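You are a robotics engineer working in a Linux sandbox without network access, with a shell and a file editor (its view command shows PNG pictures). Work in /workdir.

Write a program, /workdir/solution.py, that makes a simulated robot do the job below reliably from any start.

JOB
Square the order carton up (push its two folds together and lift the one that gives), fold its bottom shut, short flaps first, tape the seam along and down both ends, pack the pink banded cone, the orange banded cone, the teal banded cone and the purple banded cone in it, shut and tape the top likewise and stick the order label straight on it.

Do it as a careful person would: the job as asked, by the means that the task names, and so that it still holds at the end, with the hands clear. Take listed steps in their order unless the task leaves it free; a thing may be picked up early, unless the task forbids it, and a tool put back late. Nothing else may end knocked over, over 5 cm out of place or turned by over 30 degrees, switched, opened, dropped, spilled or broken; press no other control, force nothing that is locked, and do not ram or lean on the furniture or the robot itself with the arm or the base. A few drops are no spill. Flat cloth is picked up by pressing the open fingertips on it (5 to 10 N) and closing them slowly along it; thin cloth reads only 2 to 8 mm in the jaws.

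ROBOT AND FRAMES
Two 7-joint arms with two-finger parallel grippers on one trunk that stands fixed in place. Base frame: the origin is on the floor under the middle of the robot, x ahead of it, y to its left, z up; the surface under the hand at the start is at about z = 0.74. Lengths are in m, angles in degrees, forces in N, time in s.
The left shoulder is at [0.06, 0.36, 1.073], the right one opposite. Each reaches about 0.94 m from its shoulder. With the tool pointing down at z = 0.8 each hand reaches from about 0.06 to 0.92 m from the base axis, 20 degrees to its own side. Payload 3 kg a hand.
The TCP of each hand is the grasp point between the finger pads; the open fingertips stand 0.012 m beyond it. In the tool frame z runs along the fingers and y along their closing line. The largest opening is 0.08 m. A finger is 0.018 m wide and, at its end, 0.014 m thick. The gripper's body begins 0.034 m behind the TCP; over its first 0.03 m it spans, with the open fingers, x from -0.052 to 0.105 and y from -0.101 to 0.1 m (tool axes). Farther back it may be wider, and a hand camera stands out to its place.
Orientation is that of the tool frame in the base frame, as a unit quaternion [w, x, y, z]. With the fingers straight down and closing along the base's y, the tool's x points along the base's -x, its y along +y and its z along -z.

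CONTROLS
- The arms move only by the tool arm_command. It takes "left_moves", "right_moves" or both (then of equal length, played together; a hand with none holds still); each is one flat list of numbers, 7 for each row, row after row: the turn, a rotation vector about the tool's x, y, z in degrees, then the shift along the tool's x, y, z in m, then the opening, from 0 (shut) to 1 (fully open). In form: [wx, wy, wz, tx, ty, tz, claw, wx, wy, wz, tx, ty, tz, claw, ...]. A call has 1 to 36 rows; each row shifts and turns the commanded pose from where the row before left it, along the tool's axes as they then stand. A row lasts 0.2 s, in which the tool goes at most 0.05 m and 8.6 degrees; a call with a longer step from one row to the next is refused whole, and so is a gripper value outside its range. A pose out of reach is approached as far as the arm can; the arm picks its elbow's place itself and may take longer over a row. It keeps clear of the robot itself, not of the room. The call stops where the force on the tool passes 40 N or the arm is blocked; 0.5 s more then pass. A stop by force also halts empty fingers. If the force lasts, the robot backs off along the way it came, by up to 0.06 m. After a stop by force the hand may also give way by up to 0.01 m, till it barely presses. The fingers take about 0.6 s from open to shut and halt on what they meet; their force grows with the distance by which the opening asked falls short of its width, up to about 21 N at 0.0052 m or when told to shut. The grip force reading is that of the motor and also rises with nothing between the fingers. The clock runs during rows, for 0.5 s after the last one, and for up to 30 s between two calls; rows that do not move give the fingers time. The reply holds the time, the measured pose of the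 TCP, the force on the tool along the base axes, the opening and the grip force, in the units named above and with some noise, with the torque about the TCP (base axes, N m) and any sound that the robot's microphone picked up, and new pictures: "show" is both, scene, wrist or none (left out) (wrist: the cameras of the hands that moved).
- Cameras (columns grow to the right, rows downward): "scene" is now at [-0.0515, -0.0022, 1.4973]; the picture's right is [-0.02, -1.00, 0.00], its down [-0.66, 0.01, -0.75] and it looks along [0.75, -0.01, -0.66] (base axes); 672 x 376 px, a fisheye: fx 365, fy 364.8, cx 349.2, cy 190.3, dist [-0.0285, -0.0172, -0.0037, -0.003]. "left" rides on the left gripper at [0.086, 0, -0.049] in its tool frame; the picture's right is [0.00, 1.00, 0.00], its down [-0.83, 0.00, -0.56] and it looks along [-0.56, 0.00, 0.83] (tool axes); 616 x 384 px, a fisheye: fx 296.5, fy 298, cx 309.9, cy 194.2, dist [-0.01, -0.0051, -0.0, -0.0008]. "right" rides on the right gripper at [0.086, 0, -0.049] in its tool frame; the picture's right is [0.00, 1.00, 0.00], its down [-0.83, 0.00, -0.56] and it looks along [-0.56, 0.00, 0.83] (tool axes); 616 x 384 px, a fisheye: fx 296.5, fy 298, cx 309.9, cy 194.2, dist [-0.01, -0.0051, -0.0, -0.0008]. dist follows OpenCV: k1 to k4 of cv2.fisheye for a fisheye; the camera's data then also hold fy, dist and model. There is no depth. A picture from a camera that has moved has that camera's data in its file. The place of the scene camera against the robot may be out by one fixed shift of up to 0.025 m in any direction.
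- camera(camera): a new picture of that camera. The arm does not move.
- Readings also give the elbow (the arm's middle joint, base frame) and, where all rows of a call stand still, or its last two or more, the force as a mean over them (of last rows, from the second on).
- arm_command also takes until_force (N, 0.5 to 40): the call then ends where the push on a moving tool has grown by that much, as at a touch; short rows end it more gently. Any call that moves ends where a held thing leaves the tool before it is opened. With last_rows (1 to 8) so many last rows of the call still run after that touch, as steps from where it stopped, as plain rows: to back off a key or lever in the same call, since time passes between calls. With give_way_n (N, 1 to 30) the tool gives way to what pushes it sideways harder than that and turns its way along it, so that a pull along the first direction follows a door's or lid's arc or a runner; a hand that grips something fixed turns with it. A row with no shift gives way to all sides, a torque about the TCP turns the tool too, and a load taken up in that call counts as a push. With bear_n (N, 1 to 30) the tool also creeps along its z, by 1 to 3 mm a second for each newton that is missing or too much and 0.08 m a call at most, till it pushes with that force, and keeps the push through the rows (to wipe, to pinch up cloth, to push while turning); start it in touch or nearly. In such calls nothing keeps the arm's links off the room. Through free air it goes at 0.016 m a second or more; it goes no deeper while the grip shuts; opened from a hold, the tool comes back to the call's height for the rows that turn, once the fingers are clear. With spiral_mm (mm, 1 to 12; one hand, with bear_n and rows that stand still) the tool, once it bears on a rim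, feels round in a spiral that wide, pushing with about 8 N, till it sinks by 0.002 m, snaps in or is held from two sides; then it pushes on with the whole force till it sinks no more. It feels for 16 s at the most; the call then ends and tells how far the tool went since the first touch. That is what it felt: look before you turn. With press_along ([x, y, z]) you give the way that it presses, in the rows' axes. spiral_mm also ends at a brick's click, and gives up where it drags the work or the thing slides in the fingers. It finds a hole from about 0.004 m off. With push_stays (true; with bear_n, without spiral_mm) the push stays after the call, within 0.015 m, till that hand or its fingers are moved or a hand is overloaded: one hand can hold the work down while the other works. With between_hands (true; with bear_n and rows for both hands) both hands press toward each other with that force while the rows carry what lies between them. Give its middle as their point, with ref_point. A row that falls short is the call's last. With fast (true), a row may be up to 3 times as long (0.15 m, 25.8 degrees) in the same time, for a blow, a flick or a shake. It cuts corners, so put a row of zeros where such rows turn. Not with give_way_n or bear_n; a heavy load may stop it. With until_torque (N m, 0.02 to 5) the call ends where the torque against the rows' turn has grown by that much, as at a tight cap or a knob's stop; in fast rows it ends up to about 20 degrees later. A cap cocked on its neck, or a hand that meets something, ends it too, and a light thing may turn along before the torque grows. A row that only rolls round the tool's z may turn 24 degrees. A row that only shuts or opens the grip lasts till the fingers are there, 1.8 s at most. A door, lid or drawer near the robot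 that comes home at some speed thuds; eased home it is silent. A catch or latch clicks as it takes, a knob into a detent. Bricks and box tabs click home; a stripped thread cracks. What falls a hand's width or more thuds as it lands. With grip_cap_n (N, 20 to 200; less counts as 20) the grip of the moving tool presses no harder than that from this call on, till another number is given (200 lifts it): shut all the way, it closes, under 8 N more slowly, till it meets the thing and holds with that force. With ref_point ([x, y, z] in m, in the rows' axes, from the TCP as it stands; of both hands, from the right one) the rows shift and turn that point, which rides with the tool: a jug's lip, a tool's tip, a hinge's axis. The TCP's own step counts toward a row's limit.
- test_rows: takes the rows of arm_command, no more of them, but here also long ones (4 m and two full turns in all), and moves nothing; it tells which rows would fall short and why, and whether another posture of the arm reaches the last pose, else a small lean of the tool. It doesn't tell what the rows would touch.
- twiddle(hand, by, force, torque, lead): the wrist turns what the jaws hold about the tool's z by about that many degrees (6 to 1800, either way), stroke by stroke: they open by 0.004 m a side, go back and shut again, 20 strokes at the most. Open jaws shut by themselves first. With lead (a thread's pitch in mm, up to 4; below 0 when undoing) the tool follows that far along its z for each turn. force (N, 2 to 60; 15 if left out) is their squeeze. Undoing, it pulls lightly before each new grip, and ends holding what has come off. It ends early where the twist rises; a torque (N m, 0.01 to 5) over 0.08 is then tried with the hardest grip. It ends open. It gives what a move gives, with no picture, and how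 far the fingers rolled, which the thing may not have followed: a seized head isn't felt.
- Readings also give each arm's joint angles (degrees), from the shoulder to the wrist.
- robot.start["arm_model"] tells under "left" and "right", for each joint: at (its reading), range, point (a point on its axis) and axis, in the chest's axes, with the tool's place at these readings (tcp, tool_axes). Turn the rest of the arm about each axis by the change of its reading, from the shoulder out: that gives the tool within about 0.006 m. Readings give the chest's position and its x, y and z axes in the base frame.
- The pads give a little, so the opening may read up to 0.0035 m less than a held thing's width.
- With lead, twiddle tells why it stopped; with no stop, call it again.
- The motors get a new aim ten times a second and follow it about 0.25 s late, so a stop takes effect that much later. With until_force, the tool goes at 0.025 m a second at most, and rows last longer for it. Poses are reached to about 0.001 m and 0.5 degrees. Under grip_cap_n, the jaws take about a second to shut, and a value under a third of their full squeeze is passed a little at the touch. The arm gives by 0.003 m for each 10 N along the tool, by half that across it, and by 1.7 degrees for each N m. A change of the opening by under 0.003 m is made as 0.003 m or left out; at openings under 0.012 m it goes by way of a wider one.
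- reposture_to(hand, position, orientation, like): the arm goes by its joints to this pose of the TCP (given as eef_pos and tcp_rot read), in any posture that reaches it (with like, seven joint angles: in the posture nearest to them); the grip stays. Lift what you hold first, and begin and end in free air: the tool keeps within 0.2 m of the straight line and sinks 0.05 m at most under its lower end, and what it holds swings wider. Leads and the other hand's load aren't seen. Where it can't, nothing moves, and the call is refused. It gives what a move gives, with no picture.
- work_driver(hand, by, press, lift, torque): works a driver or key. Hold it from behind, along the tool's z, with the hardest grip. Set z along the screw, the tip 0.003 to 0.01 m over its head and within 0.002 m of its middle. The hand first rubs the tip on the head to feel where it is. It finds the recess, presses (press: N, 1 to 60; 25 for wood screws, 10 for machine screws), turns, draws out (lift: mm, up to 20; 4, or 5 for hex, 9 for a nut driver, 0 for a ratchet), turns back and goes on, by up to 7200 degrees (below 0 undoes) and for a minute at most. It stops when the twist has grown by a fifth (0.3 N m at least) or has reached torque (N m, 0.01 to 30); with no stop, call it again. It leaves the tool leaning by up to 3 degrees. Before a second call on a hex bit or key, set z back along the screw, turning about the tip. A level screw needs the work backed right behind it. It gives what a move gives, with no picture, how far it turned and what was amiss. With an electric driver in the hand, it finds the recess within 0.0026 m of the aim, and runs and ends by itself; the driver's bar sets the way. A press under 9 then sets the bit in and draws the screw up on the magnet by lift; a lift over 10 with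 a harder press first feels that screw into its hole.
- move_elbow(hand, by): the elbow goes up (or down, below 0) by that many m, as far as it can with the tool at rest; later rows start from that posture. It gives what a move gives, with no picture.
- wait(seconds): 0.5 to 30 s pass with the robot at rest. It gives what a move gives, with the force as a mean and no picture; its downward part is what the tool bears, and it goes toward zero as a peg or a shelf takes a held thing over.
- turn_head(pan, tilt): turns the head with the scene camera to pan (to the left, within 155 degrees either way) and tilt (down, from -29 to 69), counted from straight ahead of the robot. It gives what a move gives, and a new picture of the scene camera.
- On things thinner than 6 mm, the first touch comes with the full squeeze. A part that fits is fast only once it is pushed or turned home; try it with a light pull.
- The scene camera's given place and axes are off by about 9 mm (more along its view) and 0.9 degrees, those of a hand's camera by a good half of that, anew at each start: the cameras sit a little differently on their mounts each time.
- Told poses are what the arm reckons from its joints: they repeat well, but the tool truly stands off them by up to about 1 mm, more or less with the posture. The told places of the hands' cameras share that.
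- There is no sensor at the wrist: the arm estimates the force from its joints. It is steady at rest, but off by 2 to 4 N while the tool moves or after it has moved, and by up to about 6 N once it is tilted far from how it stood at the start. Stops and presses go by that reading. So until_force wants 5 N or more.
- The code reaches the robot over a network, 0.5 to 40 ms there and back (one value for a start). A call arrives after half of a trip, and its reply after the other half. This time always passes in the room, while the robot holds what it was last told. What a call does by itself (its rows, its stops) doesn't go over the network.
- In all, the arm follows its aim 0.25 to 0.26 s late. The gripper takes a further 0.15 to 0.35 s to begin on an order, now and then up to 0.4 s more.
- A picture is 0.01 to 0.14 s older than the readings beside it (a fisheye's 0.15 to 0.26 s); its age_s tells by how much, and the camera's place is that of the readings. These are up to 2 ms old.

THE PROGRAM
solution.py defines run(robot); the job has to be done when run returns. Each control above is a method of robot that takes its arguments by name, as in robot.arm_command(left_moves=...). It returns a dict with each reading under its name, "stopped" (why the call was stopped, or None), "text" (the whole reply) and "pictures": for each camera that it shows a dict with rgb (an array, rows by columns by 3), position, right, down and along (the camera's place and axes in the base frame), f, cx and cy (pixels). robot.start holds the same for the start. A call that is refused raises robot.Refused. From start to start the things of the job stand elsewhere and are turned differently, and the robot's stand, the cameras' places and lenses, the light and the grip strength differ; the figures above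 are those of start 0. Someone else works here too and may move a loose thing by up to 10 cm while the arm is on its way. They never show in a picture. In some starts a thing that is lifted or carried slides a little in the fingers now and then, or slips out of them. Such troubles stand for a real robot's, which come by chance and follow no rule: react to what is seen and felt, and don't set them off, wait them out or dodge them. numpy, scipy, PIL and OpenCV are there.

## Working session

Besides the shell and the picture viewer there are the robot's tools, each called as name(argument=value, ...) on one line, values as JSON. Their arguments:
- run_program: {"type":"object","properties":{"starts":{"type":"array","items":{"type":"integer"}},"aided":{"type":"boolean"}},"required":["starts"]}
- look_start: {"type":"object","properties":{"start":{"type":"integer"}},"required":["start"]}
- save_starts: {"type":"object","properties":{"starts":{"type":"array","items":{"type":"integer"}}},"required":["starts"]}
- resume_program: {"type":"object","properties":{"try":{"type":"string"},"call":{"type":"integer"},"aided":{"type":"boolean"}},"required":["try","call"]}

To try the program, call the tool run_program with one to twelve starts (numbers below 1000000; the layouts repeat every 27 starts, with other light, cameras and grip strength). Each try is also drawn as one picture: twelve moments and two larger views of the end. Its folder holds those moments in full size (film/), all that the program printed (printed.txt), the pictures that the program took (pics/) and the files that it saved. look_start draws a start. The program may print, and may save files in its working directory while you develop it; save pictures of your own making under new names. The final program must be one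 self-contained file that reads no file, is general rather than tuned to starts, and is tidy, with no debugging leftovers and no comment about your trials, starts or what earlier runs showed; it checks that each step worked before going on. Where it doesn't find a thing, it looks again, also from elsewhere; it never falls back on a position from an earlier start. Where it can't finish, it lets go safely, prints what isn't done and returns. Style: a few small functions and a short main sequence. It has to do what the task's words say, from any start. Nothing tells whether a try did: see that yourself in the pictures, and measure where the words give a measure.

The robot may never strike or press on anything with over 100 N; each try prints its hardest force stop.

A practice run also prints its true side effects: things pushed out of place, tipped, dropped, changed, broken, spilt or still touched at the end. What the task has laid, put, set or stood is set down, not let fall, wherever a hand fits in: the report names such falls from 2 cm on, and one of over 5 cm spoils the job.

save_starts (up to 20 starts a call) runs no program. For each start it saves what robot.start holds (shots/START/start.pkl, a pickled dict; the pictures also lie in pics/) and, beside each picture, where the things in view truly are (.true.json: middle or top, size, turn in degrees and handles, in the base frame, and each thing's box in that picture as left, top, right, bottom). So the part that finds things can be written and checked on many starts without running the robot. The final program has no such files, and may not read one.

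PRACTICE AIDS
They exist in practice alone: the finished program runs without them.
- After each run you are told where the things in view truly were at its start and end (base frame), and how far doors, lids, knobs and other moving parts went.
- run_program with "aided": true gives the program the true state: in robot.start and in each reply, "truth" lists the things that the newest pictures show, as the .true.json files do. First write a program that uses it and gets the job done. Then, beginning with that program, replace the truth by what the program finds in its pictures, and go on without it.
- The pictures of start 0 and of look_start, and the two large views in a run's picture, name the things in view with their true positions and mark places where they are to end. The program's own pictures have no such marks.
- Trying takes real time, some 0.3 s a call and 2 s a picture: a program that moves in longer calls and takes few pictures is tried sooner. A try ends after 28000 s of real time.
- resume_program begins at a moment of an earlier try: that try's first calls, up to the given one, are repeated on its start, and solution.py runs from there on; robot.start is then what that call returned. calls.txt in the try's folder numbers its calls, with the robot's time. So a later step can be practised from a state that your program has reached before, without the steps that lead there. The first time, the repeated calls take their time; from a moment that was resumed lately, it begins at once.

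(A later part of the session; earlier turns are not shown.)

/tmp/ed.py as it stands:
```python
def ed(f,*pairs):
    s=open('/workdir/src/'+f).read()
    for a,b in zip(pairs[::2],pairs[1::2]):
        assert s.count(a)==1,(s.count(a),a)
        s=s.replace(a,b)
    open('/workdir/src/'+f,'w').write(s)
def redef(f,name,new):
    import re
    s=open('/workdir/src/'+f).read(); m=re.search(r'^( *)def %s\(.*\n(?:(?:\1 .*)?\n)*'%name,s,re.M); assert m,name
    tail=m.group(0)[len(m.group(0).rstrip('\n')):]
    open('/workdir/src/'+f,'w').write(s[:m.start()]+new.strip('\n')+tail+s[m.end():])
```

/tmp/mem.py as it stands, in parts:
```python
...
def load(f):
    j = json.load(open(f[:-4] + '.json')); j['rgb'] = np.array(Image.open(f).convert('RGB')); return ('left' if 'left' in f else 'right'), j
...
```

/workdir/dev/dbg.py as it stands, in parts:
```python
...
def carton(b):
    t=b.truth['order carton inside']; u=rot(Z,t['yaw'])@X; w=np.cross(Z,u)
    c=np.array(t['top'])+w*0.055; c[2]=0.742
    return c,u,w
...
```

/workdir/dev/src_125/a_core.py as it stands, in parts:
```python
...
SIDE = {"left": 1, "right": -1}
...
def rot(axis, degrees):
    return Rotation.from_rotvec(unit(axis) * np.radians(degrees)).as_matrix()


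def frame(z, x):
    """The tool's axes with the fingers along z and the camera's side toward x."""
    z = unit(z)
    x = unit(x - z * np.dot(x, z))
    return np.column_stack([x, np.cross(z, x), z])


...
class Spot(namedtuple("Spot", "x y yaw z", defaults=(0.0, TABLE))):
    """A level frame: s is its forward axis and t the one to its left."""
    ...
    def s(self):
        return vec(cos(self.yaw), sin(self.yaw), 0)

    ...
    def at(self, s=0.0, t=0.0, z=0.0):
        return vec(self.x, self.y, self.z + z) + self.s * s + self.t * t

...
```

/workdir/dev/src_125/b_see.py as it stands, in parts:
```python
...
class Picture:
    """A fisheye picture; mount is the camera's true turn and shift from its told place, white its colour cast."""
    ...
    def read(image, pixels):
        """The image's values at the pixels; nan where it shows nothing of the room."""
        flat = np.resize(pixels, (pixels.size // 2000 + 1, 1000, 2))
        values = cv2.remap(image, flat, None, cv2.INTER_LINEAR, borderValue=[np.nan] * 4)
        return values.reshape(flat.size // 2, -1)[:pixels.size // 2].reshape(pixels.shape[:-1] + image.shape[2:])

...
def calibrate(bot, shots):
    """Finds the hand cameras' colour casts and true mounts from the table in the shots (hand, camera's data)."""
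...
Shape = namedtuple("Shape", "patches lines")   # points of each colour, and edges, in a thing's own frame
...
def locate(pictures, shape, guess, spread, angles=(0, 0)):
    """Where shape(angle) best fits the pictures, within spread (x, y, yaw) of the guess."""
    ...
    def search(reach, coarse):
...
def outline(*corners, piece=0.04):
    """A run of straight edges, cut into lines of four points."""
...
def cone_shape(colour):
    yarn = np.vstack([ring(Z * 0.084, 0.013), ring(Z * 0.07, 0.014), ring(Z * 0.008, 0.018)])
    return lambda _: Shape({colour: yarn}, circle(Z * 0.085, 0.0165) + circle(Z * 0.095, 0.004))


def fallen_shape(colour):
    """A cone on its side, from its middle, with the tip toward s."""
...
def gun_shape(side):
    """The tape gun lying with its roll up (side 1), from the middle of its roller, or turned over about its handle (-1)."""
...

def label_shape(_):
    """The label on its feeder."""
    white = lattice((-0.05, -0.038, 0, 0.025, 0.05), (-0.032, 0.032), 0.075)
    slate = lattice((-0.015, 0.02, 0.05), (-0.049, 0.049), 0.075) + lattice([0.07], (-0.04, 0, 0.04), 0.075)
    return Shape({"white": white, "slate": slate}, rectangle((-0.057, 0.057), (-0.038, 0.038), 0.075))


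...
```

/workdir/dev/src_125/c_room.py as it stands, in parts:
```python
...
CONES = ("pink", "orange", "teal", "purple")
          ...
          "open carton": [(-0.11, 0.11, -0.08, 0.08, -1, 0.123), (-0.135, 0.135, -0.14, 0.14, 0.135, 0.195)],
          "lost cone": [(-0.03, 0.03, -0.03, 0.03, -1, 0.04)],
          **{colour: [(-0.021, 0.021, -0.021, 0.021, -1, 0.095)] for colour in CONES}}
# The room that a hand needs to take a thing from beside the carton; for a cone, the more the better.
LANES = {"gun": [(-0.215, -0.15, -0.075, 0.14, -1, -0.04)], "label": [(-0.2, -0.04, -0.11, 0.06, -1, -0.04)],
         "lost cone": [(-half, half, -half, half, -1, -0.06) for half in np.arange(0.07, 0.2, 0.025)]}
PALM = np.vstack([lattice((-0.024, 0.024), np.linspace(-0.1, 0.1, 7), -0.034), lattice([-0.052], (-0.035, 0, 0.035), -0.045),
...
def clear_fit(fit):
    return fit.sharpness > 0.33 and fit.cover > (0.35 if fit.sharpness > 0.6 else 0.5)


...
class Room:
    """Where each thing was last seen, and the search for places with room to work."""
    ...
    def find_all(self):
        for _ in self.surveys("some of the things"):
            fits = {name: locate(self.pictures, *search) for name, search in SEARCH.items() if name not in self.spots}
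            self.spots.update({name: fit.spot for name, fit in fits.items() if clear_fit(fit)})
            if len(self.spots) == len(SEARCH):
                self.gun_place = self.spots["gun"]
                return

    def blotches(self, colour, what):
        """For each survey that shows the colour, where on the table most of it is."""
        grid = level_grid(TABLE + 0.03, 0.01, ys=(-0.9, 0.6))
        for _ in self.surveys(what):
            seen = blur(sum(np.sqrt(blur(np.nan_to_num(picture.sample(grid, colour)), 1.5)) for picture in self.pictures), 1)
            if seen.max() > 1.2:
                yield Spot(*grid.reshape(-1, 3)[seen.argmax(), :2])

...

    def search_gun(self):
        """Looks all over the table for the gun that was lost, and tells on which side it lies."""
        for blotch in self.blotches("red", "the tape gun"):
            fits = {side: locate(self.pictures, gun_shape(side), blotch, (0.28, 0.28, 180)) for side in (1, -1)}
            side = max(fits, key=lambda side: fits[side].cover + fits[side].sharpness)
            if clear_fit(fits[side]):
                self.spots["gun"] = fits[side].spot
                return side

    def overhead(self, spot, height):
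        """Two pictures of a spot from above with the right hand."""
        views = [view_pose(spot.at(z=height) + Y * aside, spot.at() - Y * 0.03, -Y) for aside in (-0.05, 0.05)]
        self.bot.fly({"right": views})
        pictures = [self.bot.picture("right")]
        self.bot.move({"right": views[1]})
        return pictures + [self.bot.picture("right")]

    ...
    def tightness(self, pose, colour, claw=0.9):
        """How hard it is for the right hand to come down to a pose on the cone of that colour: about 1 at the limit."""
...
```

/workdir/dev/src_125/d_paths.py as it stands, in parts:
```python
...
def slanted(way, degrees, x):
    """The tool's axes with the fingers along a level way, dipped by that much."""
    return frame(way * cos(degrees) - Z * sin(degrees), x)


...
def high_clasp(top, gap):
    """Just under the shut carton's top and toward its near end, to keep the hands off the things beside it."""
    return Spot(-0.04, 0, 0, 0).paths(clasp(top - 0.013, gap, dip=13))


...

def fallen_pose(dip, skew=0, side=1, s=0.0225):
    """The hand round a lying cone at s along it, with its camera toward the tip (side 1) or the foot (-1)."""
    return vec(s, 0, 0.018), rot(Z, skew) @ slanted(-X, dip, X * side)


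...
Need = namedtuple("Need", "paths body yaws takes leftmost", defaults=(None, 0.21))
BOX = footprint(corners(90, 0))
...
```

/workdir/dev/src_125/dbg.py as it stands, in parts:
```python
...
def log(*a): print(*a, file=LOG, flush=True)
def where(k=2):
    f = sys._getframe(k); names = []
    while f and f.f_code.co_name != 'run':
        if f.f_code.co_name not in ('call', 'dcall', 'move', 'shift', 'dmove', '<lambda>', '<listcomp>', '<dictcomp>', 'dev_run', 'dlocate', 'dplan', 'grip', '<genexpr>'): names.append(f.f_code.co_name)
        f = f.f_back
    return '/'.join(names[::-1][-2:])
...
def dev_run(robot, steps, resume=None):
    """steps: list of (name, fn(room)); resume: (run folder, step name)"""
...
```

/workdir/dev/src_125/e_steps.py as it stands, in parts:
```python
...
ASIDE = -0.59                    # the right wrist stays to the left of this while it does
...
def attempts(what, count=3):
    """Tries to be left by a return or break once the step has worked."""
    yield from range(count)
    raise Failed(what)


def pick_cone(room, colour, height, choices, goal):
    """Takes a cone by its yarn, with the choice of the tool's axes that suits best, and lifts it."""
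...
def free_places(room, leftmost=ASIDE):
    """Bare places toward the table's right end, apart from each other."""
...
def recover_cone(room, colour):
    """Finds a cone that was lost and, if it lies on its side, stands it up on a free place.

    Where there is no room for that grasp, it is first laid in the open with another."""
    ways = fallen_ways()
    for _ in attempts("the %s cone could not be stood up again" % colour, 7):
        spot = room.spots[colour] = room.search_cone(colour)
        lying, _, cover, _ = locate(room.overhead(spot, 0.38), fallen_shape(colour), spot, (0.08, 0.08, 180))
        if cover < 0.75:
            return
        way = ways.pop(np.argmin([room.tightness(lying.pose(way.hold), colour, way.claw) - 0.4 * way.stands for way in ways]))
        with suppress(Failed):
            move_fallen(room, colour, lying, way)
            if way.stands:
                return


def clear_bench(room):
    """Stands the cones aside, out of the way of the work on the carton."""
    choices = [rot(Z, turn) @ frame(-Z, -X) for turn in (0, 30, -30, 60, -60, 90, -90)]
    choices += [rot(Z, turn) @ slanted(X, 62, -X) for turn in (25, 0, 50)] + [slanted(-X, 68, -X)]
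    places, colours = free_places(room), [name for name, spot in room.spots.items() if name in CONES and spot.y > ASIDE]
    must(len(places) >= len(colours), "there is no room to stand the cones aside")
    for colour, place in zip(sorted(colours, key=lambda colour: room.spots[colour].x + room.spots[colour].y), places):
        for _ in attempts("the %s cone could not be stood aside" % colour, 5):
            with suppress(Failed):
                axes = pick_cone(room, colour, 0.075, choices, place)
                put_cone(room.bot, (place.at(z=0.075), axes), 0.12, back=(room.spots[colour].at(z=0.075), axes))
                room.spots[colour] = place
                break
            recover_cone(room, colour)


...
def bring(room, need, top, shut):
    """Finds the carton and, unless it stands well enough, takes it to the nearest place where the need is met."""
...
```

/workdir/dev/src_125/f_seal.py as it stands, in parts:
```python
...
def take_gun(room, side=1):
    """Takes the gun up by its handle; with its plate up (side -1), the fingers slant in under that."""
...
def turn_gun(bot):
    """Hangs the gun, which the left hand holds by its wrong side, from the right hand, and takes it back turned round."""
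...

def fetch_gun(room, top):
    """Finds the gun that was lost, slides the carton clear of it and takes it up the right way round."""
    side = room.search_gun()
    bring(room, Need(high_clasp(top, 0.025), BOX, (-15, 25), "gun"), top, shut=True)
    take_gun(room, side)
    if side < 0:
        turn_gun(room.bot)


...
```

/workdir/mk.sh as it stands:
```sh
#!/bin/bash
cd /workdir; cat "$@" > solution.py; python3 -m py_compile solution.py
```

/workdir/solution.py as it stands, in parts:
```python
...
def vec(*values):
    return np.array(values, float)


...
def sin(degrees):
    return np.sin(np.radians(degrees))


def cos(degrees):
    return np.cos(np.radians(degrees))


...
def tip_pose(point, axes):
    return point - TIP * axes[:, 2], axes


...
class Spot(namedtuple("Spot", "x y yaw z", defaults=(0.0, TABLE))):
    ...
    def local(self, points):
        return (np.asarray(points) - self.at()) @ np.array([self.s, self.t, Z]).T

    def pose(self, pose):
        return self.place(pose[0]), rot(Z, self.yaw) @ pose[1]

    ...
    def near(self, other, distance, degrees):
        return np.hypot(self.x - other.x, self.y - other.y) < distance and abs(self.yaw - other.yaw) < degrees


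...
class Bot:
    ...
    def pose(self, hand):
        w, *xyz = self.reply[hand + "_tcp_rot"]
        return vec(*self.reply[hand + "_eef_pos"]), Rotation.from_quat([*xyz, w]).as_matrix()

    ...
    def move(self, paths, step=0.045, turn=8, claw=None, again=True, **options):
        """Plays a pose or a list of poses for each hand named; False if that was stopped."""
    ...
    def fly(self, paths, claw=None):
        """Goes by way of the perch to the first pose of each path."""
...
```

```bash
cd /workdir && cat src/dbg.py src/t1.py; sed -n 220,330p src/e_steps.py; cat /tmp/ed.py; ls runs/125_start5005/pics | wc -l; awk '$2>415' runs/125_start5005/calls.txt | awk '{printf "%s:%s:%s ", $1,$2,substr($4,1,3)}' | cut -c1-1800
```

```text
# ---- debugging
import pickle, sys, time, os, traceback
np.set_printoptions(precision=4, suppress=True, linewidth=220)
TRUTH = {}; SEEN = {}; LOG = open('log.txt', 'w'); NPIC = [0]; NCALL = [0]
def log(*a): print(*a, file=LOG, flush=True)
def where(k=2):
    f = sys._getframe(k); names = []
    while f and f.f_code.co_name != 'run':
        if f.f_code.co_name not in ('call', 'dcall', 'move', 'shift', 'dmove', '<lambda>', '<listcomp>', '<dictcomp>', 'dev_run', 'dlocate', 'dplan', 'grip', '<genexpr>'): names.append(f.f_code.co_name)
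        f = f.f_back
    return '/'.join(names[::-1][-2:])
_move, _call, _picture, _locate, _plan = Bot.move, Bot.call, Bot.picture, locate, Room.plan
fmt = lambda s: '%.0f,%.0f,%.1f' % (s[0] * 1000, s[1] * 1000, s[2])
def note(rep):
    for t in rep.get('truth') or []:
        if isinstance(t, dict): TRUTH[t['name']] = t
def dcall(self, control, **a):
    NCALL[0] += 1
    try: r = _call(self, control, **a)
    except Exception as e: log('REFUSED', where(), control, str(e)[:150]); raise
    for l in self.reply['text'].split('\n'):
        if 'out of reach' in l: log('  SHORT', where(), l[:6], l[l.find('row'):][:110])
    if control == 'reposture_to' and (self.reply['stopped'] or np.abs(np.subtract(a['like'], self.reply[a['hand'] + '_joint angles'])).max() > 25):
        log('  swing', a['hand'], np.round(a['like']), 'got', np.round(self.reply[a['hand'] + '_joint angles']), self.reply['stopped'] or '')
    return r
def dmove(self, paths, *a, **k):
    r = _move(self, paths, *a, **k); rep = self.reply; w = where(); s = '[%d %.0f] %s' % (NCALL[0], rep['clock'], w); bad = not r
    for h, path in paths.items():
        q, Q = path[-1] if isinstance(path, list) else path; p, R = self.pose(h)
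        ang = np.degrees(np.linalg.norm(Rotation.from_matrix(R.T @ Q).as_rotvec()))
        s += ' | %s %s e%s a%.0f F%s o%.0f' % (h[0], ','.join('%.0f' % v for v in p * 1000), ','.join('%.0f' % v for v in (p - q) * 1000), ang, ','.join('%.0f' % v for v in self.force(h)), self.opening(h) * 1000)
        if ('run_tape' in w or 'roll' in w) and h == 'left': s += ' T%.2f O%.1f' % (vec(*rep['left_torque']) @ R[:, 2], self.opening(h) * 1000)
        if ang > 4 or np.linalg.norm(p - q) > .015: s += ' !q' + ','.join('%.0f' % v for v in rep[h + '_joint angles']); bad = True
    heard = [l[:60] for l in rep['text'].split('\n') if l.startswith('heard')]
    if bad or heard or not ('fly' in w or 'clear' in w.split('/')[-1:] or 'survey' in w): log(s.replace('-0,', '0,').replace('-0 ', '0 '), ('STOP ' + rep['stopped'][:70]) if rep['stopped'] else '', *heard)
    return r
def dpicture(self, hand):
    self.call('wait', seconds=0.5); NCALL[0] += 1
    rep = self.robot.camera(camera=hand); data = rep['pictures'][hand]; TRUTH.clear(); note(rep); NPIC[0] += 1
    for n, t in TRUTH.items():
        if n in ('order label', 'label feeder', 'red tape gun') or 'banded cone' in n:
            v = vec(*t['centre'], t.get('yaw', 0) / 1000 * ('cone' not in n), t.get('tilt', 0) / 1000) * 1000
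            if n in SEEN and np.abs(v - SEEN[n]).max() > 4 and not (n == 'red tape gun' and self.opening('left') < .03): log('  MOVED', where(), n, np.round(SEEN[n]), np.round(v))
            if not (n == 'red tape gun' and self.opening('left') < .03): SEEN[n] = v
    pickle.dump(dict(data=data, mount=self.mount[hand], white=self.white[hand], truth=dict(TRUTH), hand=hand), open('p%03d_%s_%s.pkl' % (NPIC[0], where().replace('/', '.'), hand), 'wb'))
    p = Picture(data, self.mount[hand], self.white[hand]); p.truth = dict(TRUTH); p.n = NPIC[0]; return p
def true_carton(T):
    P = {k: np.array(t['centre'] if 'wall' in n else t['pivot']) for k in ('left', 'right', 'front', 'back') for n, t in T.items() if n.startswith('order carton ' + k) and ('flap' in n or 'centre' in t)}
    A = [unit(t['axis']) for n, t in T.items() if 'flap' in n and n.split()[2] in ('front', 'back')]
    C = [(P[a] + P[b]) / 2 for a, b in (('left', 'right'), ('front', 'back')) if a in P and b in P]
    return fmt([*C[-1][:2], (np.degrees(np.arctan2(A[0][1], A[0][0])) + 60) % 180 - 60]) if C and A else '?'
def dlocate(pictures, shape, guess, spread, angles=(0, 0)):
    f = _locate(pictures, shape, guess, spread, angles); T = {}
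    for p in pictures: T.update(getattr(p, 'truth', {}))
    w = where(); c = 'carton' if any('card' == k for k in shape(0).patches) else ''
    log('  fit', w, [getattr(p, 'n', 0) for p in pictures if hasattr(p, 'n')], *shape(0).patches, fmt(f.spot), 'a%.0f c%.2f s%.2f' % f[1:], 'guess', fmt(guess), *(['true', true_carton(T), ' '.join('%s=%.0f' % (''.join(x[0] for x in n[13:].split()), t['now']) for n, t in sorted(T.items()) if 'now' in t and abs(t['now']) > 1.5)] if c and T else []))
    if hasattr(pictures[0], 'n'): pickle.dump(dict(pics=[p.n for p in pictures], lines=[f.spot.place(l) for l in shape(f.angle).lines], fit=(tuple(f.spot), *f[1:]), guess=tuple(guess), spread=spread, angles=angles, shape=(shape.__qualname__.split('.')[0], {k: c.cell_contents for k, c in zip(shape.__code__.co_freevars, shape.__closure__ or ()) if k in ('top', 'out')})), open('f%03d.pkl' % pictures[-1].n, 'wb'))
    return f
def dplan(self, *a):
    s, c = _plan(self, *a); log('  plan', where(), fmt(s), 'cost %.2f here %.2f' % (c(s), c(self.spots['carton']))); return s, c
Bot.move, Bot.call, Bot.picture, locate, Room.plan = dmove, dcall, dpicture, dlocate, dplan
_slip = gun_slip
def gun_slip(bot):
    r = _slip(bot); log('  slip %.1f mm %.1f deg grip %.1f' % (r['slide'] * 1000, r['droop'], bot.reply['left_finger_force'])); return r
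_taped = taped
def taped(room, pictures, points):
    r = _taped(room, pictures, points); P = room.spots['carton'].place(points + Y * .006)
    log('  taped', where(), [p.n for p in pictures], r, ''.join('%d' % min(9, v * 10) for v in np.nan_to_num([p.sample(P, 'tape') for p in pictures]).max(0)))
    pickle.dump((pictures[0].n, tuple(room.spots['carton']), points), open('tape%03d.pkl' % pictures[0].n, 'wb')); return r
_attempts = attempts; ONCE = []
def attempts(what, count=3):
    for k in _attempts(what, count):
        if k > ('could not be slid' in what or 'would not stay' in what or 'brought' in what): log('AGAIN', what)
        if k and any(w in what for w in ONCE): raise Failed('debug stop')
        yield k
def dev_run(robot, steps, resume=None):
    """steps: list of (name, fn(room)); resume: (run folder, step name)"""
    if resume:
        st = pickle.load(open('/workdir/runs/%s/st_%s.pkl' % resume, 'rb')); start = dict(robot.start)
        robot.start.update({k: v for k, v in pickle.load(open('/workdir/shots/0/start.pkl', 'rb')).items() if k not in start})
    bot = Bot(robot); room = Room(bot)
    if resume:
        bot.aim, bot.claw, bot.mount, bot.white, NCALL[0], NPIC[0] = st['bot']; room.spots = {k: Spot(*v) for k, v in st['spots'].items()}; room.__dict__.update(st['more']); room.gun_place = room.spots['gun']
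        steps = steps[[n for n, _ in steps].index(resume[1]):]
    for name, fn in steps:
        pickle.dump(dict(bot=(bot.aim, bot.claw, bot.mount, bot.white, NCALL[0], NPIC[0]), spots={k: tuple(v) for k, v in room.spots.items()}, more={k: v for k, v in room.__dict__.items() if k in ('angle',)}), open('st_%s.pkl' % name, 'wb'))
        log('=====', name, 'after call', NCALL[0])
        try: fn(room)
        except Exception as e: log(traceback.format_exc()[-500:]); print('FAILED', name, repr(e)[:100]); return
KEYS = 'find bench open stand square short bottom flip splay pack top label'.split()
STEPS = [(k, f) for k, (_, f) in zip(KEYS, STEPS)] + [('end', let_go)]
def run(robot): dev_run(robot, STEPS)
        bot.move(end.paths(pair(corner_pose(80, 0.01), corner_pose(80, 0.04))), step=0.01)
        room.spots["carton"] = end.shifted(turn=90 - diagonal(90)[1])


def take_between(room, hold, way):
    """Clasps the carton by hold(gap) and takes it along the way; False if it could not be clasped."""
    bot, spot = room.bot, room.spots["carton"]
    ready = spot.paths(joined(above(hold(0.04), 0.2), hold(0.022)))
    bot.fly(joined(ready, {hand: path[::3] for hand, path in way.items()}), claw=1)
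    clasped = bot.move(ready) and bot.move(spot.paths(hold(-0.009)), step=0.005) and \
        (bot.lag("left") - bot.lag("right")) @ spot.t > 0.008
    if clasped:
        bot.move(way, step=0.02, turn=6)
    return clasped


def unclasp(room):
    apart = unit((room.bot.aim["left"][0] - room.bot.aim["right"][0]) * [1, 1, 0])
    room.bot.shift({hand: 0.03 * side * apart for hand, side in SIDE.items()}, step=0.006)


def flip(room, goal):
    """Lifts the carton between both hands, turns it over and sets it down at the goal; False if it could not be clasped."""
    spot, height = room.spots["carton"], 0.117
    way = [place.paths(clasp(height + 0.1, -0.009, 15 * n - 180)) for n, place in enumerate([spot] + between(spot, goal, 12))]
    way.append(goal.paths(clasp(INVERTED - height + 0.025, -0.009)))
    clasped = take_between(room, lambda gap: clasp(height, gap, -180), joined(*way))
    if clasped:
        room.bot.move(goal.paths(clasp(INVERTED - height - 0.003, -0.009)), until_force=7)
        room.spots["carton"] = goal
    unclasp(room)
    return clasped


def shove(room, goal, top):
    """Slides the shut carton to the goal between both hands."""
    way = [place.paths(high_clasp(top, -0.008)) for place in room.route(BOX, room.spots["carton"], goal)]
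    if take_between(room, lambda gap: high_clasp(top, gap), joined(*way)):
        room.spots["carton"] = goal
    unclasp(room)


def carry(room, goal, top):
    """Takes the open carton by a long flap and sets it down at the goal."""
    bot, spot = room.bot, room.spots["carton"]
    hold, ready, way = flap_grip(top, room.angle), flap_grip(top, room.angle, 0.07), room.route(BOX, spot, goal)
    bot.fly({"right": [spot.pose(ready), goal.pose(hold)]}, claw=0.7)
    if bot.move({"right": spot.pose(hold)}, until_force=7) and 0.0015 < bot.grip("right", 0) < 0.007:
        bot.move({"right": [place.pose(raised(hold, 0.02)) for place in [spot] + way]}, step=0.02, turn=4)
        bot.move({"right": goal.pose(hold)}, until_force=6)
        room.spots["carton"] = goal
    bot.grip("right", 0.5)
    bot.shift({"right": -0.04 * bot.aim["right"][1][:, 2]})


def bring(room, need, top, shut):
    """Finds the carton and, unless it stands well enough, takes it to the nearest place where the need is met."""
    for attempt in attempts("the carton could not be brought to a good place", 5):
        spot = room.look("carton", shut_shape(top) if shut else flaps_shape(top, Y), (-70, 25)).spot
        goal, cost = room.plan(need, spot)
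        if cost(spot) < max(0.35, cost(goal) + 0.15 + 0.05 * attempt ** 2):
            return spot
        (shove if shut else carry)(room, goal, top)
def ed(f,*pairs):
    s=open('/workdir/src/'+f).read()
    for a,b in zip(pairs[::2],pairs[1::2]):
        assert s.count(a)==1,(s.count(a),a)
        s=s.replace(a,b)
    open('/workdir/src/'+f,'w').write(s)
def redef(f,name,new):
    import re
    s=open('/workdir/src/'+f).read(); m=re.search(r'^( *)def %s\(.*\n(?:(?:\1 .*)?\n)*'%name,s,re.M); assert m,name
    tail=m.group(0)[len(m.group(0).rstrip('\n')):]
    open('/workdir/src/'+f,'w').write(s[:m.start()]+new.strip('\n')+tail+s[m.end():])
212
241:415.5:arm 242:416.4:arm 243:417.4:arm 244:418.1:arm 245:418.8:arm 246:419.5:arm 247:421.6:arm 248:422.9:arm 249:425.6:rep 250:426.4:arm 251:427.4:wai 252:427.5:cam 253:428.6:arm 254:429.8:rep 255:431.0:arm 256:432.0:wai 257:432.0:cam 258:433.9:arm 259:438.6:rep 260:440.3:arm 261:441.8:arm 262:442.8:wai 263:442.8:cam 264:444.5:arm 265:447.2:arm 266:448.6:arm 267:450.1:arm 268:451.6:arm 269:453.8:arm 270:456.8:rep 271:457.7:arm 272:458.7:wai 273:458.7:cam 274:462.8:arm 275:466.6:rep 276:471.5:rep 277:472.7:arm 278:473.4:arm 279:474.5:wai 280:474.5:cam 281:475.5:wai 282:475.5:cam 283:478.5:arm 284:479.5:wai 285:479.5:cam 286:480.5:wai 287:480.6:cam 288:484.9:arm 289:485.9:wai 290:486.0:cam 291:487.0:wai 292:487.0:cam 293:490.8:arm 294:493.2:rep 295:496.3:rep 296:498.4:arm 297:499.4:wai 298:499.4:cam 299:500.5:wai 300:500.5:cam 301:503.2:arm 302:505.8:rep 303:508.2:rep 304:509.8:arm 305:511.5:arm 306:513.5:arm 307:516.6:arm 308:518.1:arm 309:520.8:arm 310:523.1:rep 311:525.4:rep 312:527.6:arm 313:528.7:wai 314:528.7:cam 315:529.7:wai 316:529.7:cam 317:533.5:arm 318:535.2:rep 319:536.9:arm 320:537.7:arm 321:538.7:wai 322:538.7:cam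 323:539.6:arm 324:540.6:wai 325:540.6:cam 326:541.5:arm 327:542.5:wai 328:542.5:cam 329:543.4:arm 330:544.4:wai 331:544.4:cam 332:546.2:arm 333:548.9:arm 334:550.5:arm 335:551.8:arm 336:555.5:arm 337:556.8:rep 338:558.7:arm 339:559.4:arm 340:560.4:wai 341:560.4:cam 342:561.3:arm 343:562.3:wai 344:562.4:cam 345:563.2:arm 346:564.2:wai 347:564.3:cam 348:565.1:arm 349:566.2:wai 350:566.2:cam 351:567.0:arm 352:568.1:wai 353:568.1:cam 354:570.7:arm 355:572.2:rep 356:573.5:rep 357:574.8:arm 358:575.5:arm 359:576.5:wai 360:576.5:cam 361:577.5:wai 362:577.5:cam 363:580.6:arm 364:581.6:wai 365:581.7:cam 366:582.7:wai 367:582.7:cam 368:586.9:arm 369:587.
```

```bash
cd /workdir && ls runs/125_start5005/pics/*.png | sed -n 32,70p | xargs -n1 basename | tr '\n' ' '; python3 - <<'E'
import pickle,json,glob
f=sorted(glob.glob('/workdir/shots/0/pics/*.true.json'))[0]
for t in json.load(open(f)):
    if 'gun' in str(t)[:200] or 'cone' in str(t)[:60]: print(str(t)[:700])
E
ls runs/125_start5005/film; cat mont.py
```

```text
261_left.png 263_right.png 270_left.png 272_right.png 292_left.png 297_left.png 304_left.png 314_left.png 322_left.png 324_right.png 327_left.png 329_right.png 332_left.png 334_right.png 341_left.png 343_right.png 358_left.png 360_right.png 366_left.png 369_left.png 372_left.png 375_left.png 386_left.png 389_left.png 392_left.png 395_left.png 398_left.png 406_left.png 408_right.png 411_left.png 413_right.png 416_left.png 418_right.png 424_left.png 426_right.png 441_left.png 443_right.png 450_left.png 453_left.png 00_0s.png
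01_43s.png
02_78s.png
03_102s.png
04_147s.png
05_209s.png
06_294s.png
07_416s.png
08_575s.png
09_676s.png
10_793s.png
11_915s.png
import sys, cv2, numpy as np
def mont(files, out, cols=3, scale=1.0, crop=None):
    ims=[]
    for f in files:
        im=cv2.imread(f) if isinstance(f,str) else f
        if crop: im=im[crop[1]:crop[3],crop[0]:crop[2]]
        im=cv2.resize(im,None,fx=scale,fy=scale,interpolation=cv2.INTER_CUBIC if scale>1 else cv2.INTER_AREA)
        if isinstance(f,str): cv2.putText(im,f[-26:],(4,14),0,0.45,(0,255,255),1)
        ims.append(im)
    h=max(i.shape[0] for i in ims); w=max(i.shape[1] for i in ims)
    rows=(len(ims)+cols-1)//cols
    M=np.zeros((rows*h,cols*w,3),np.uint8)
    for k,i in enumerate(ims):
        M[k//cols*h:k//cols*h+i.shape[0],k%cols*w:k%cols*w+i.shape[1]]=i
    cv2.imwrite(out,M)
if __name__=='__main__':
    mont(sys.argv[4:],sys.argv[1],int(sys.argv[2]),float(sys.argv[3]))
```

```bash
cd /workdir && P=runs/125_start5005/pics; python3 mont.py /tmp/m.png 3 0.75 $P/304_left.png $P/314_left.png $P/322_left.png $P/327_left.png $P/332_left.png $P/366_left.png $P/369_left.png $P/386_left.png $P/392_left.png; ls shots/0/pics; python3 -c "
import json
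d=json.load(open('/workdir/shots/0/pics/000_scene.true.json'))
d=d if isinstance(d,list) else d.get('things',d)
for t in d:
    if 'gun' in str(t)[:200] or 'pink' in str(t)[:60]: print(str(t)[:900])
"; grep -n "gun" NOTES* 2>/dev/null | head
```

```text
000_left.json
000_left.png
000_left.true.json
000_right.json
000_right.png
000_right.true.json
000_scene.json
000_scene.png
000_scene.true.json
{'name': 'pink banded cone', 'centre': [0.464, -0.086, 0.787], 'size': [0.046, 0.044, 0.095], 'yaw': -110.0, 'tilt': 0, 'foot_top_z': [0.74, 0.835], 'box': [370, 253, 389, 286]}
{'name': 'red tape gun', 'centre': [0.549, 0.434, 0.769], 'size': [0.307, 0.125, 0.058], 'yaw': 1.0, 'tilt': 0, 'foot_top_z': [0.74, 0.798], 'handles': [[0.456, 0.416, 0.769]], 'box': [164, 198, 223, 299]}
```

View /tmp/m.png

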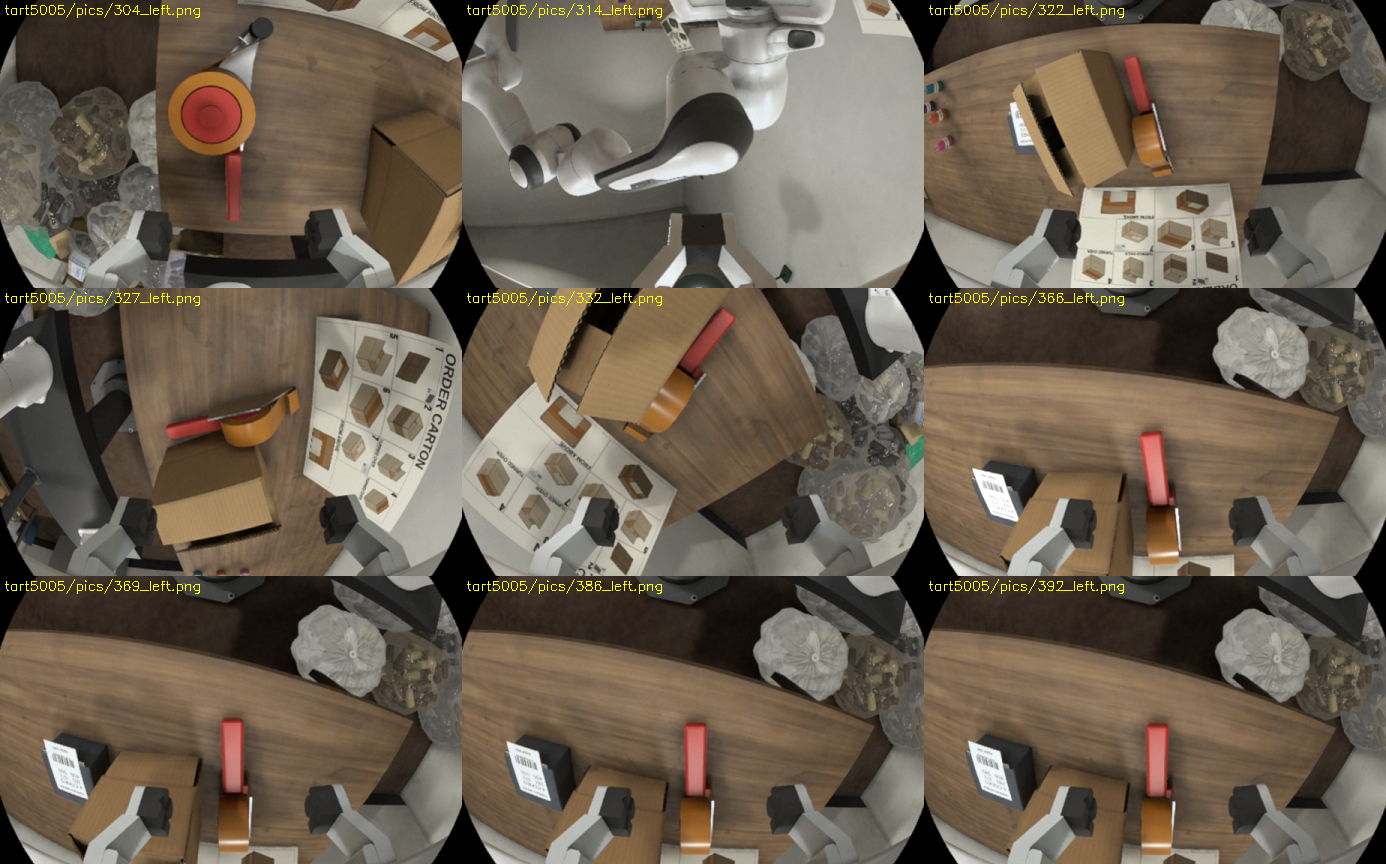

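```bash
cd /workdir && P=runs/125_start5000/pics; ls $P/*.png | xargs -n1 basename | tr '\n' ' '; cat > /tmp/t_a.py <<'E'
def prep(room):
    room.find_all()
    room.spots['purple'] = Spot(0.731, -0.286)
def again(room):
    choices = [rot(Z, turn) @ frame(-Z, -X) for turn in (0, 30, -30, 60, -60, 90, -90)]
    choices += [rot(Z, turn) @ slanted(X, 62, -X) for turn in (25, 0, 50)] + [slanted(-X, 68, -X)]
    recover_cone(room, 'purple'); s = room.spots['purple']
    log('SPOT', s, room.spots['teal'], [room.tightness((s.at(z=0.075), a), 'purple') for a in choices])
    t = Spot(0.618, -0.557); log('TRUE', [room.tightness((t.at(z=0.075), a), 'purple') for a in choices])
    pick_cone(room, 'purple', 0.075, choices, Spot(0.555, -0.7))
def run(robot):
    robot.start.update({k: v for k, v in pickle.load(open('/workdir/shots/0/start.pkl', 'rb')).items() if k not in robot.start})
    dev_run(robot, [('prep', prep), ('again', again)])
E
./mk.sh src/[a-z]_*.py src/dbg.py /tmp/t_a.py
```

```text
000_left.png 000_right.png 000_scene.png 008_left.png 010_right.png 014_left.png 016_right.png 020_left.png 022_right.png 030_right.png 049_right.png 068_right.png 082_left.png 084_right.png 088_left.png 090_right.png 094_left.png 096_right.png 102_right.png 105_right.png 112_right.png 130_right.png 143_left.png 145_right.png 148_left.png 150_right.png 154_left.png 156_right.png 162_right.png 165_right.png 172_right.png 175_right.png 188_left.png 190_right.png 193_left.png 195_right.png 199_left.png 201_right.png 206_right.png 209_right.png 216_right.png 219_right.png 230_left.png 232_right.png 235_left.png 237_right.png 241_left.png 243_right.png 248_right.png 251_right.png 258_right.png 261_right.png 272_left.png 274_right.png 277_left.png 279_right.png 283_left.png 285_right.png 290_right.png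 293_right.png 300_right.png 303_right.png 314_left.png 316_right.png 319_left.png 321_right.png 324_left.png 326_right.png 332_right.png 335_right.png 
```

resume_program(try="125_start5000", call=112)

```text
start 5000: the program ran to its end; ended at 271 s after 77 calls; force stops 0; side effects: order cone is still touched; picture: runs/126_start5000/film.png
truly, at the start (base frame, m): pink banded cone middle [0.436, -0.171, 0.787], turned -152.0 degrees; order carton inside top [0.605, 0.129, 0.818], turned -115.0 degrees; orange banded cone middle [0.512, -0.219, 0.787], turned -71.0 degrees; teal banded cone middle [0.622, -0.351, 0.787], turned -22.0 degrees; purple banded cone middle [0.731, -0.286, 0.787], turned 11.0 degrees; order label middle [0.737, -0.144, 0.815], turned -112.0 degrees; order carton left bottom flap middle [0.581, 0.173, 0.748], turned to 0.0 degrees (shut 90.0, open 0.0); order carton front bottom flap middle [0.565, 0.148, 0.742], turned to 0.0 degrees (shut 90.0, open 0.0); order carton left wall middle [0.667, 0.133, 0.748], turned to 2.0 degrees (shut 90.0, open 0.0); order carton back bottom flap middle [0.501, 0.012, 0.751], turned to 0.0 degrees (shut 90.0, open 0.0); order carton back wall middle [0.591, -0.03, 0.751], turned to 178.0 degrees (shut 90.0, open 0.0); order carton right bottom flap middle [0.492, -0.017, 0.744], turned to -0.0 degrees (shut 90.0, open 0.0); order carton left top flap middle [0.753, 0.092, 0.748], turned to 0.0 degrees (shut 90.0, open 0.0); order carton right wall middle [0.578, -0.057, 0.744], turned to 2.0 degrees (shut 90.0, open 0.0); order carton front top flap middle [0.744, 0.064, 0.742], turned to 0.0 degrees (shut 90.0, open 0.0); label feeder middle [0.761, -0.154, 0.777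], turned -112.0 degrees
truly, at the end (base frame, m): pink banded cone middle [0.515, -0.601, 0.787], turned -152.0 degrees; order carton inside top [0.605, 0.129, 0.818], turned -115.0 degrees; teal banded cone middle [0.626, -0.602, 0.787], turned -22.0 degrees; purple banded cone middle [0.733, -0.283, 0.902], turned 10.0 degrees; order label middle [0.737, -0.144, 0.815], turned -112.0 degrees; label feeder middle [0.761, -0.154, 0.777], turned -112.0 degrees; order carton right top flap middle [0.664, -0.098, 0.744], turned to -0.0 degrees (shut 90.0, open 0.0); order carton back top flap middle [0.68, -0.072, 0.751], turned to 0.0 degrees (shut 90.0, open 0.0); order carton right wall middle [0.578, -0.057, 0.744], turned to 2.0 degrees (shut 90.0, open 0.0); order carton back wall middle [0.591, -0.03, 0.751], turned to 178.0 degrees (shut 90.0, open 0.0); order carton front top flap middle [0.744, 0.064, 0.742], turned to 0.0 degrees (shut 90.0, open 0.0); order carton back bottom flap middle [0.501, 0.012, 0.751], turned to 0.0 degrees (shut 90.0, open 0.0); order carton left top flap middle [0.753, 0.092, 0.748], turned to 0.0 degrees (shut 90.0, open 0.0); red tape gun middle [0.589, 0.384, 0.769], turned 1.0 degrees
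truly, parts that move: order carton left bottom flap turns from 90 (shut) to 0 (open) degrees: 0 at the start, 0 to 0 on the way, 0 at the end; order carton front bottom flap turns from 90 (shut) to 0 (open) degrees: 0 at the start, 0 to 0 on the way, 0 at the end; order carton left wall turns from 90 (shut) to 0 (open) degrees: 2 at the start, 2 to 2 on the way, 2 at the end; order carton back bottom flap turns from 90 (shut) to 0 (open) degrees: 0 at the start, 0 to 0 on the way, 0 at the end; order carton back wall turns from 90 (shut) to 0 (open) degrees: 178 at the start, 178 to 178 on the way, 178 at the end; order carton right bottom flap turns from 90 (shut) to 0 (open) degrees: -0 at the start, -0 to -0 on the way, -0 at the end; order carton left top flap turns from 90 (shut) to 0 (open) degrees: 0 at the start, 0 to 0 on the way, 0 at the end; order carton right wall turns from 90 (shut) to 0 (open) degrees: 2 at the start, 2 to 2 on the way, 2 at the end
```

```bash
cd /workdir && P=runs/125_start5000/pics; python3 mont.py /tmp/m.png 2 0.9 $P/206_right.png $P/216_right.png $P/219_right.png $P/261_right.png; python3 - <<'E'
import json
for n in ('216','219','258','261'):
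    d=json.load(open('/workdir/runs/125_start5000/pics/%s_right.json'%n)); print(n,{k:d[k] for k in d if k in('position','along','right')})
E
grep -E "SPOT|TRUE" runs/126_start5000/log.txt
```

```text
216 {'position': [0.5451, -0.5792, 0.929], 'right': [-0.0018, 1.0, -0.0013], 'along': [0.5604, -0.0001, -0.8282]}
219 {'position': [0.5335, -0.5557, 0.9293], 'right': [-0.0014, 1.0, -0.0007], 'along': [0.5602, 0.0002, -0.8284]}
258 {'position': [0.545, -0.5797, 0.9299], 'right': [-0.002, 1.0, -0.001], 'along': [0.5587, 0.0004, -0.8293]}
261 {'position': [0.5336, -0.5551, 0.9294], 'right': [-0.0021, 1.0, -0.0008], 'along': [0.5586, 0.0004, -0.8294]}
SPOT Spot(x=np.float64(0.7500000000000004), y=np.float64(-0.2899999999999995), yaw=0.0, z=0.74) Spot(x=0.6292340957176035, y=-0.6002492707780638, yaw=0.0, z=0.74) [np.float64(0.1), np.float64(0.1), np.float64(0.2), np.float64(0.1), np.float64(0.2), np.float64(0.1), np.float64(8.2), np.float64(0.1), np.float64(0.2), np.float64(0.1), np.float64(0.2)]
TRUE [np.float64(2.5), np.float64(3.3), np.float64(0.3), np.float64(0.3), np.float64(0.2), np.float64(0.2), np.float64(0.3), np.float64(3.6), np.float64(2.5), np.float64(1.4), np.float64(2.5)]
```

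View /tmp/m.png

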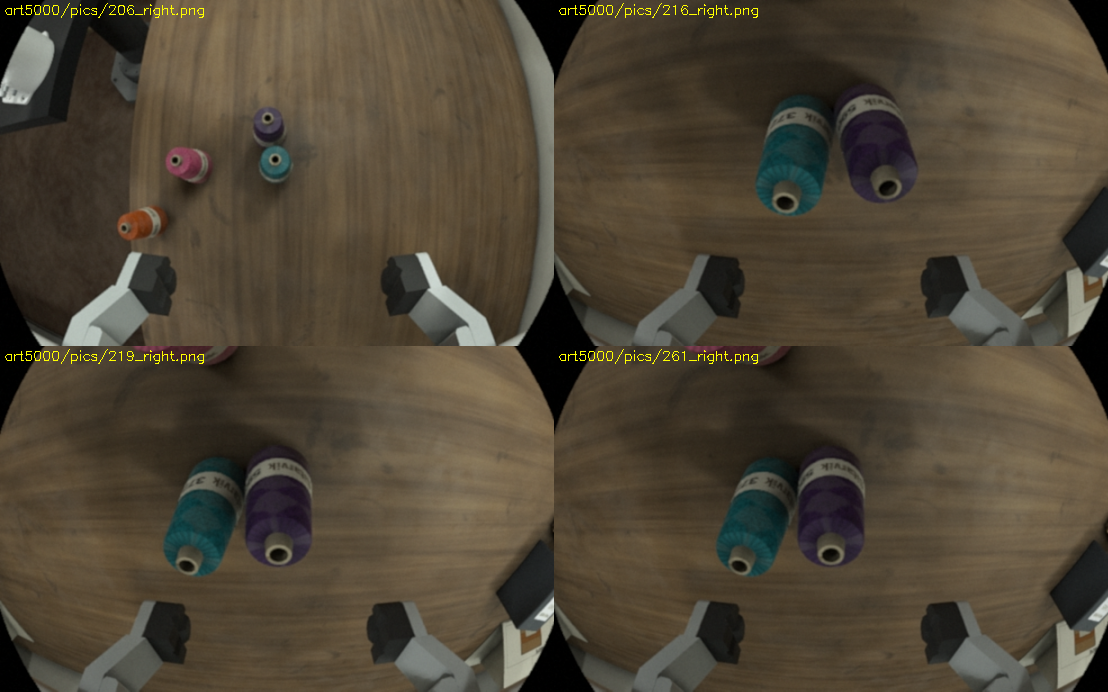

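```bash
cd /workdir && cat > /tmp/e1.py <<'E'
exec(open('/tmp/ed.py').read())
ed('b_see.py','''def label_shape(_):''','''def on_edge_shape(angle):
    """The tape gun standing on edge, from under the middle of its roll, with its handle rising at the angle."""
    def handle(part, t):
        return vec(-0.186 + 0.126 * part * cos(angle), t, 0.022 + 0.126 * part * sin(angle))

    def arc(t, most):
        return [vec(0.0535 * sin(turn), t, 0.057 + 0.0535 * cos(turn)) for turn in np.linspace(-most, most, 7)]

    red = [handle(part, t) for part in np.linspace(0.15, 0.85, 4) for t in (-0.007, 0.007)]
    rims = [arc(t, 60)[n:n + 4] for t in (-0.025, 0.025) for n in (0, 3)]
    return Shape({"red": red, "tape": arc(-0.015, 50) + arc(0.015, 50)},
                 rims + outline(handle(1, -0.013), handle(0, -0.013), handle(0, 0.013), handle(1, 0.013)))


def label_shape(_):''')
redef('c_room.py','search_gun','''
    def search_gun(self):
        """Looks all over the table for the gun that was lost: the side on which it lies (0: it stands on edge), and where."""
        for blotch in self.blotches("red", "the tape gun"):
            fits = {side: locate(self.pictures, shape, blotch, (0.28, 0.28, 180), (6, 21))
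                    for side, shape in ((1, gun_shape(1)), (-1, gun_shape(-1)), (0, on_edge_shape))}
            side = max(fits, key=lambda side: fits[side].cover + fits[side].sharpness)
            if clear_fit(fits[side]):
                return side, fits[side].spot
''')
ed('c_room.py','''          "lost cone": [(-0.03, 0.03, -0.03, 0.03, -1, 0.04)],
''','''          "lost cone": [(-0.03, 0.03, -0.03, 0.03, -1, 0.04)], "gun on edge": [(-0.19, 0.12, -0.03, 0.03, -1, 0.115)],
''','''         "lost cone": [(-half''','''         "gun on edge": [(-0.1, 0.1, -0.09, 0.09, -1, -0.04)],
         "lost cone": [(-half''')
ed('d_paths.py','''def fallen_pose(''','''def tipping_path(way):
    """Shut fingertips that come down beside the roll of the gun on edge and push it over to the left (way 1) or right (-1)."""
    axes = slanted(-Y * way, 80, Y * way)
    return [tip_pose(vec(0, t * way, z), axes) for t, z in ((-0.05, 0.27), (-0.05, 0.14), (-0.05, 0.093), (0.03, 0.093))]


def fallen_pose(''')
redef('f_seal.py','fetch_gun','''
def tip_gun(room):
    """Tips the gun that stands on edge onto its side, away from the carton."""
    bot, spot = room.bot, room.spots["gun on edge"]
    path = [spot.pose(pose) for pose in tipping_path(1 if spot.local(room.spots["carton"].at())[1] < 0 else -1)]
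    bot.fly({"left": path}, claw=0)
    if bot.move({"left": path[1]}) and bot.move({"left": path[2]}, until_force=7):
        bot.move({"left": path[3]}, until_force=15)


def fetch_gun(room, top):
    """Finds the gun that was lost, slides the carton clear of it and takes it up the right way round."""
    for _ in attempts("the tape gun could not be laid flat"):
        side, spot = room.search_gun()
        name = "gun" if side else "gun on edge"
        room.spots[name] = spot
        bring(room, Need(high_clasp(top, 0.025), BOX, (-15, 25), name), top, shut=True)
        if side:
            break
        tip_gun(room)
        del room.spots[name]
    take_gun(room, side)
    if side < 0:
        turn_gun(room.bot)
''')
ed('e_steps.py','''        lying, _, cover, _ = locate(room.overhead(spot, 0.38), fallen_shape(colour), spot, (0.08, 0.08, 180))
        if cover < 0.75:
            return
''','''        pictures = room.overhead(spot, 0.38)
        lying, _, cover, _ = locate(pictures, fallen_shape(colour), spot, (0.08, 0.08, 180))
        if cover < 0.75:
            room.spots[colour] = locate(pictures, cone_shape(colour), spot, (0.08, 0.08, 0)).spot
            return
''','''    places, colours = free_places(room), [name for name, spot in room.spots.items() if name in CONES and spot.y > ASIDE]
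''','''    places, cones = free_places(room), {name: spot for name, spot in room.spots.items() if name in CONES}
    colours = [name for name, spot in cones.items()
               if spot.y > ASIDE or any(other.y < spot.y and other.near(spot, 0.08, 180) for other in cones.values())]
''','''"""Stands the cones aside, out of the way of the work on the carton."""''','''"""Stands the cones aside and apart, out of the way of the work on the carton."""''')
E
python3 /tmp/e1.py && ./mk.sh src/[a-z]_*.py && cp solution.py /tmp/sol.py
ls runs/*/p*search_gun* runs/*/p*surveys.survey* 2>/dev/null | cut -d/ -f2 | sort | uniq -c | wc -l; grep -l "search_gun" runs/*/log.txt | tail -30 | tr '\n' ' '; cat runs/125_start5005/pics/322_left.json | tr -d ' \n' | cut -c1-600
```

```text
58
runs/096_start2002/log.txt runs/097_start2002/log.txt runs/098_start2003/log.txt runs/098_start2005/log.txt runs/098_start2008/log.txt runs/098_start2010/log.txt runs/098_start2016/log.txt runs/098_start2021/log.txt runs/100_start2012/log.txt runs/100_start213/log.txt {"position":[0.4308,0.2506,1.2696],"right":[0.0042,0.9983,-0.0583],"down":[0.9302,0.0175,0.3665],"along":[0.367,-0.0558,-0.9286],"f":296.5,"cx":309.9,"cy":194.2,"fy":298.0,"dist":[-0.01,-0.0051,-0.0,-0.0008],"model":"fisheye","age_s":0.168}
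```

```bash
cd /workdir && cat > /tmp/t_edge.py <<'E'
import sys, json, glob, pickle, re, types
sys.path.insert(0,'/tmp'); from sol import *
from PIL import Image
def load(f):
    d=json.load(open(f[:-4]+'.json')); d['rgb']=np.array(Image.open(f).convert('RGB')); return ('left' if 'left' in f else 'right'), d
def fits(pics):
    room=Room(None); room.pictures=pics; room.surveys=lambda w:[0]
    b=next(room.blotches('red','x'),None)
    if b is None: return 'no blotch'
    F={s:locate(pics,sh,b,(0.28,0.28,180),(6,21)) for s,sh in ((1,gun_shape(1)),(-1,gun_shape(-1)),(0,on_edge_shape))}
    best=max(F,key=lambda s:F[s].cover+F[s].sharpness)
    return 'best %d (%.3f %.3f %.0f a%.0f) '%(best,*F[best].spot[:3],F[best].angle)+' '.join('%d:c%.2f s%.2f'%(s,f.cover,f.sharpness) for s,f in F.items())
if sys.argv[1]=='a':
    P=sorted(glob.glob('runs/125_start5005/pics/*.png')); n=lambda f:int(f.split('/')[-1][:3])
    bot=types.SimpleNamespace(mount={h:np.zeros(6) for h in SIDE},white={})
    first=[f for f in P if n(f)>0][:6]; calibrate(bot,[load(f) for f in first])
    # surveys: six pictures whose first has the survey position
    for k,f in enumerate(P):
        if 'left' in f and np.allclose(load(f)[1]['position'],(0.43,0.25,1.27),atol=0.004):
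            print(n(f),fits([Picture(d,bot.mount[h],bot.white[h]) for h,d in map(load,P[k:k+6])]),flush=True)
else:
    for log in sorted(glob.glob('runs/*/log.txt'))[::-1]:
        seen=set()
        for l in open(log):
            m=re.search(r'fit .*search_gun.* \[([\d, ]+)\]',l)
            if m and m.group(1) not in seen:
                seen.add(m.group(1)); fs=[g for k in m.group(1).split(', ') for g in glob.glob(log[:-7]+'p%03d_*.pkl'%int(k))]
                if len(fs)==6:
                    D=[pickle.load(open(f,'rb')) for f in fs]; T={}
                    for d in D: T.update(d['truth'])
                    t=T.get('red tape gun',{})
                    print(log[5:-8],t.get('centre'),t.get('yaw'),t.get('tilt'),fits([Picture(d['data'],d['mount'],d['white']) for d in D]),flush=True)
E
(timeout 400 python3 /tmp/t_edge.py a > /tmp/a.txt 2>&1 &  timeout 400 python3 /tmp/t_edge.py b > /tmp/b.txt 2>&1; wait); cat /tmp/a.txt /tmp/b.txt
```

```text
8 best 1 (0.722 0.393 6 a20) 1:c0.96 s0.66 -1:c0.78 s0.54 0:c0.67 s0.48
322 best 0 (0.608 0.207 14 a8) 1:c0.40 s0.32 -1:c0.54 s0.34 0:c0.71 s0.48
406 best 0 (0.606 0.208 15 a6) 1:c0.47 s0.33 -1:c0.71 s0.40 0:c0.85 s0.59
482 best 0 (0.607 0.208 15 a7) 1:c0.40 s0.37 -1:c0.63 s0.38 0:c0.82 s0.58
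573 best 0 (0.608 0.209 14 a6) 1:c0.46 s0.33 -1:c0.72 s0.41 0:c0.85 s0.61
```

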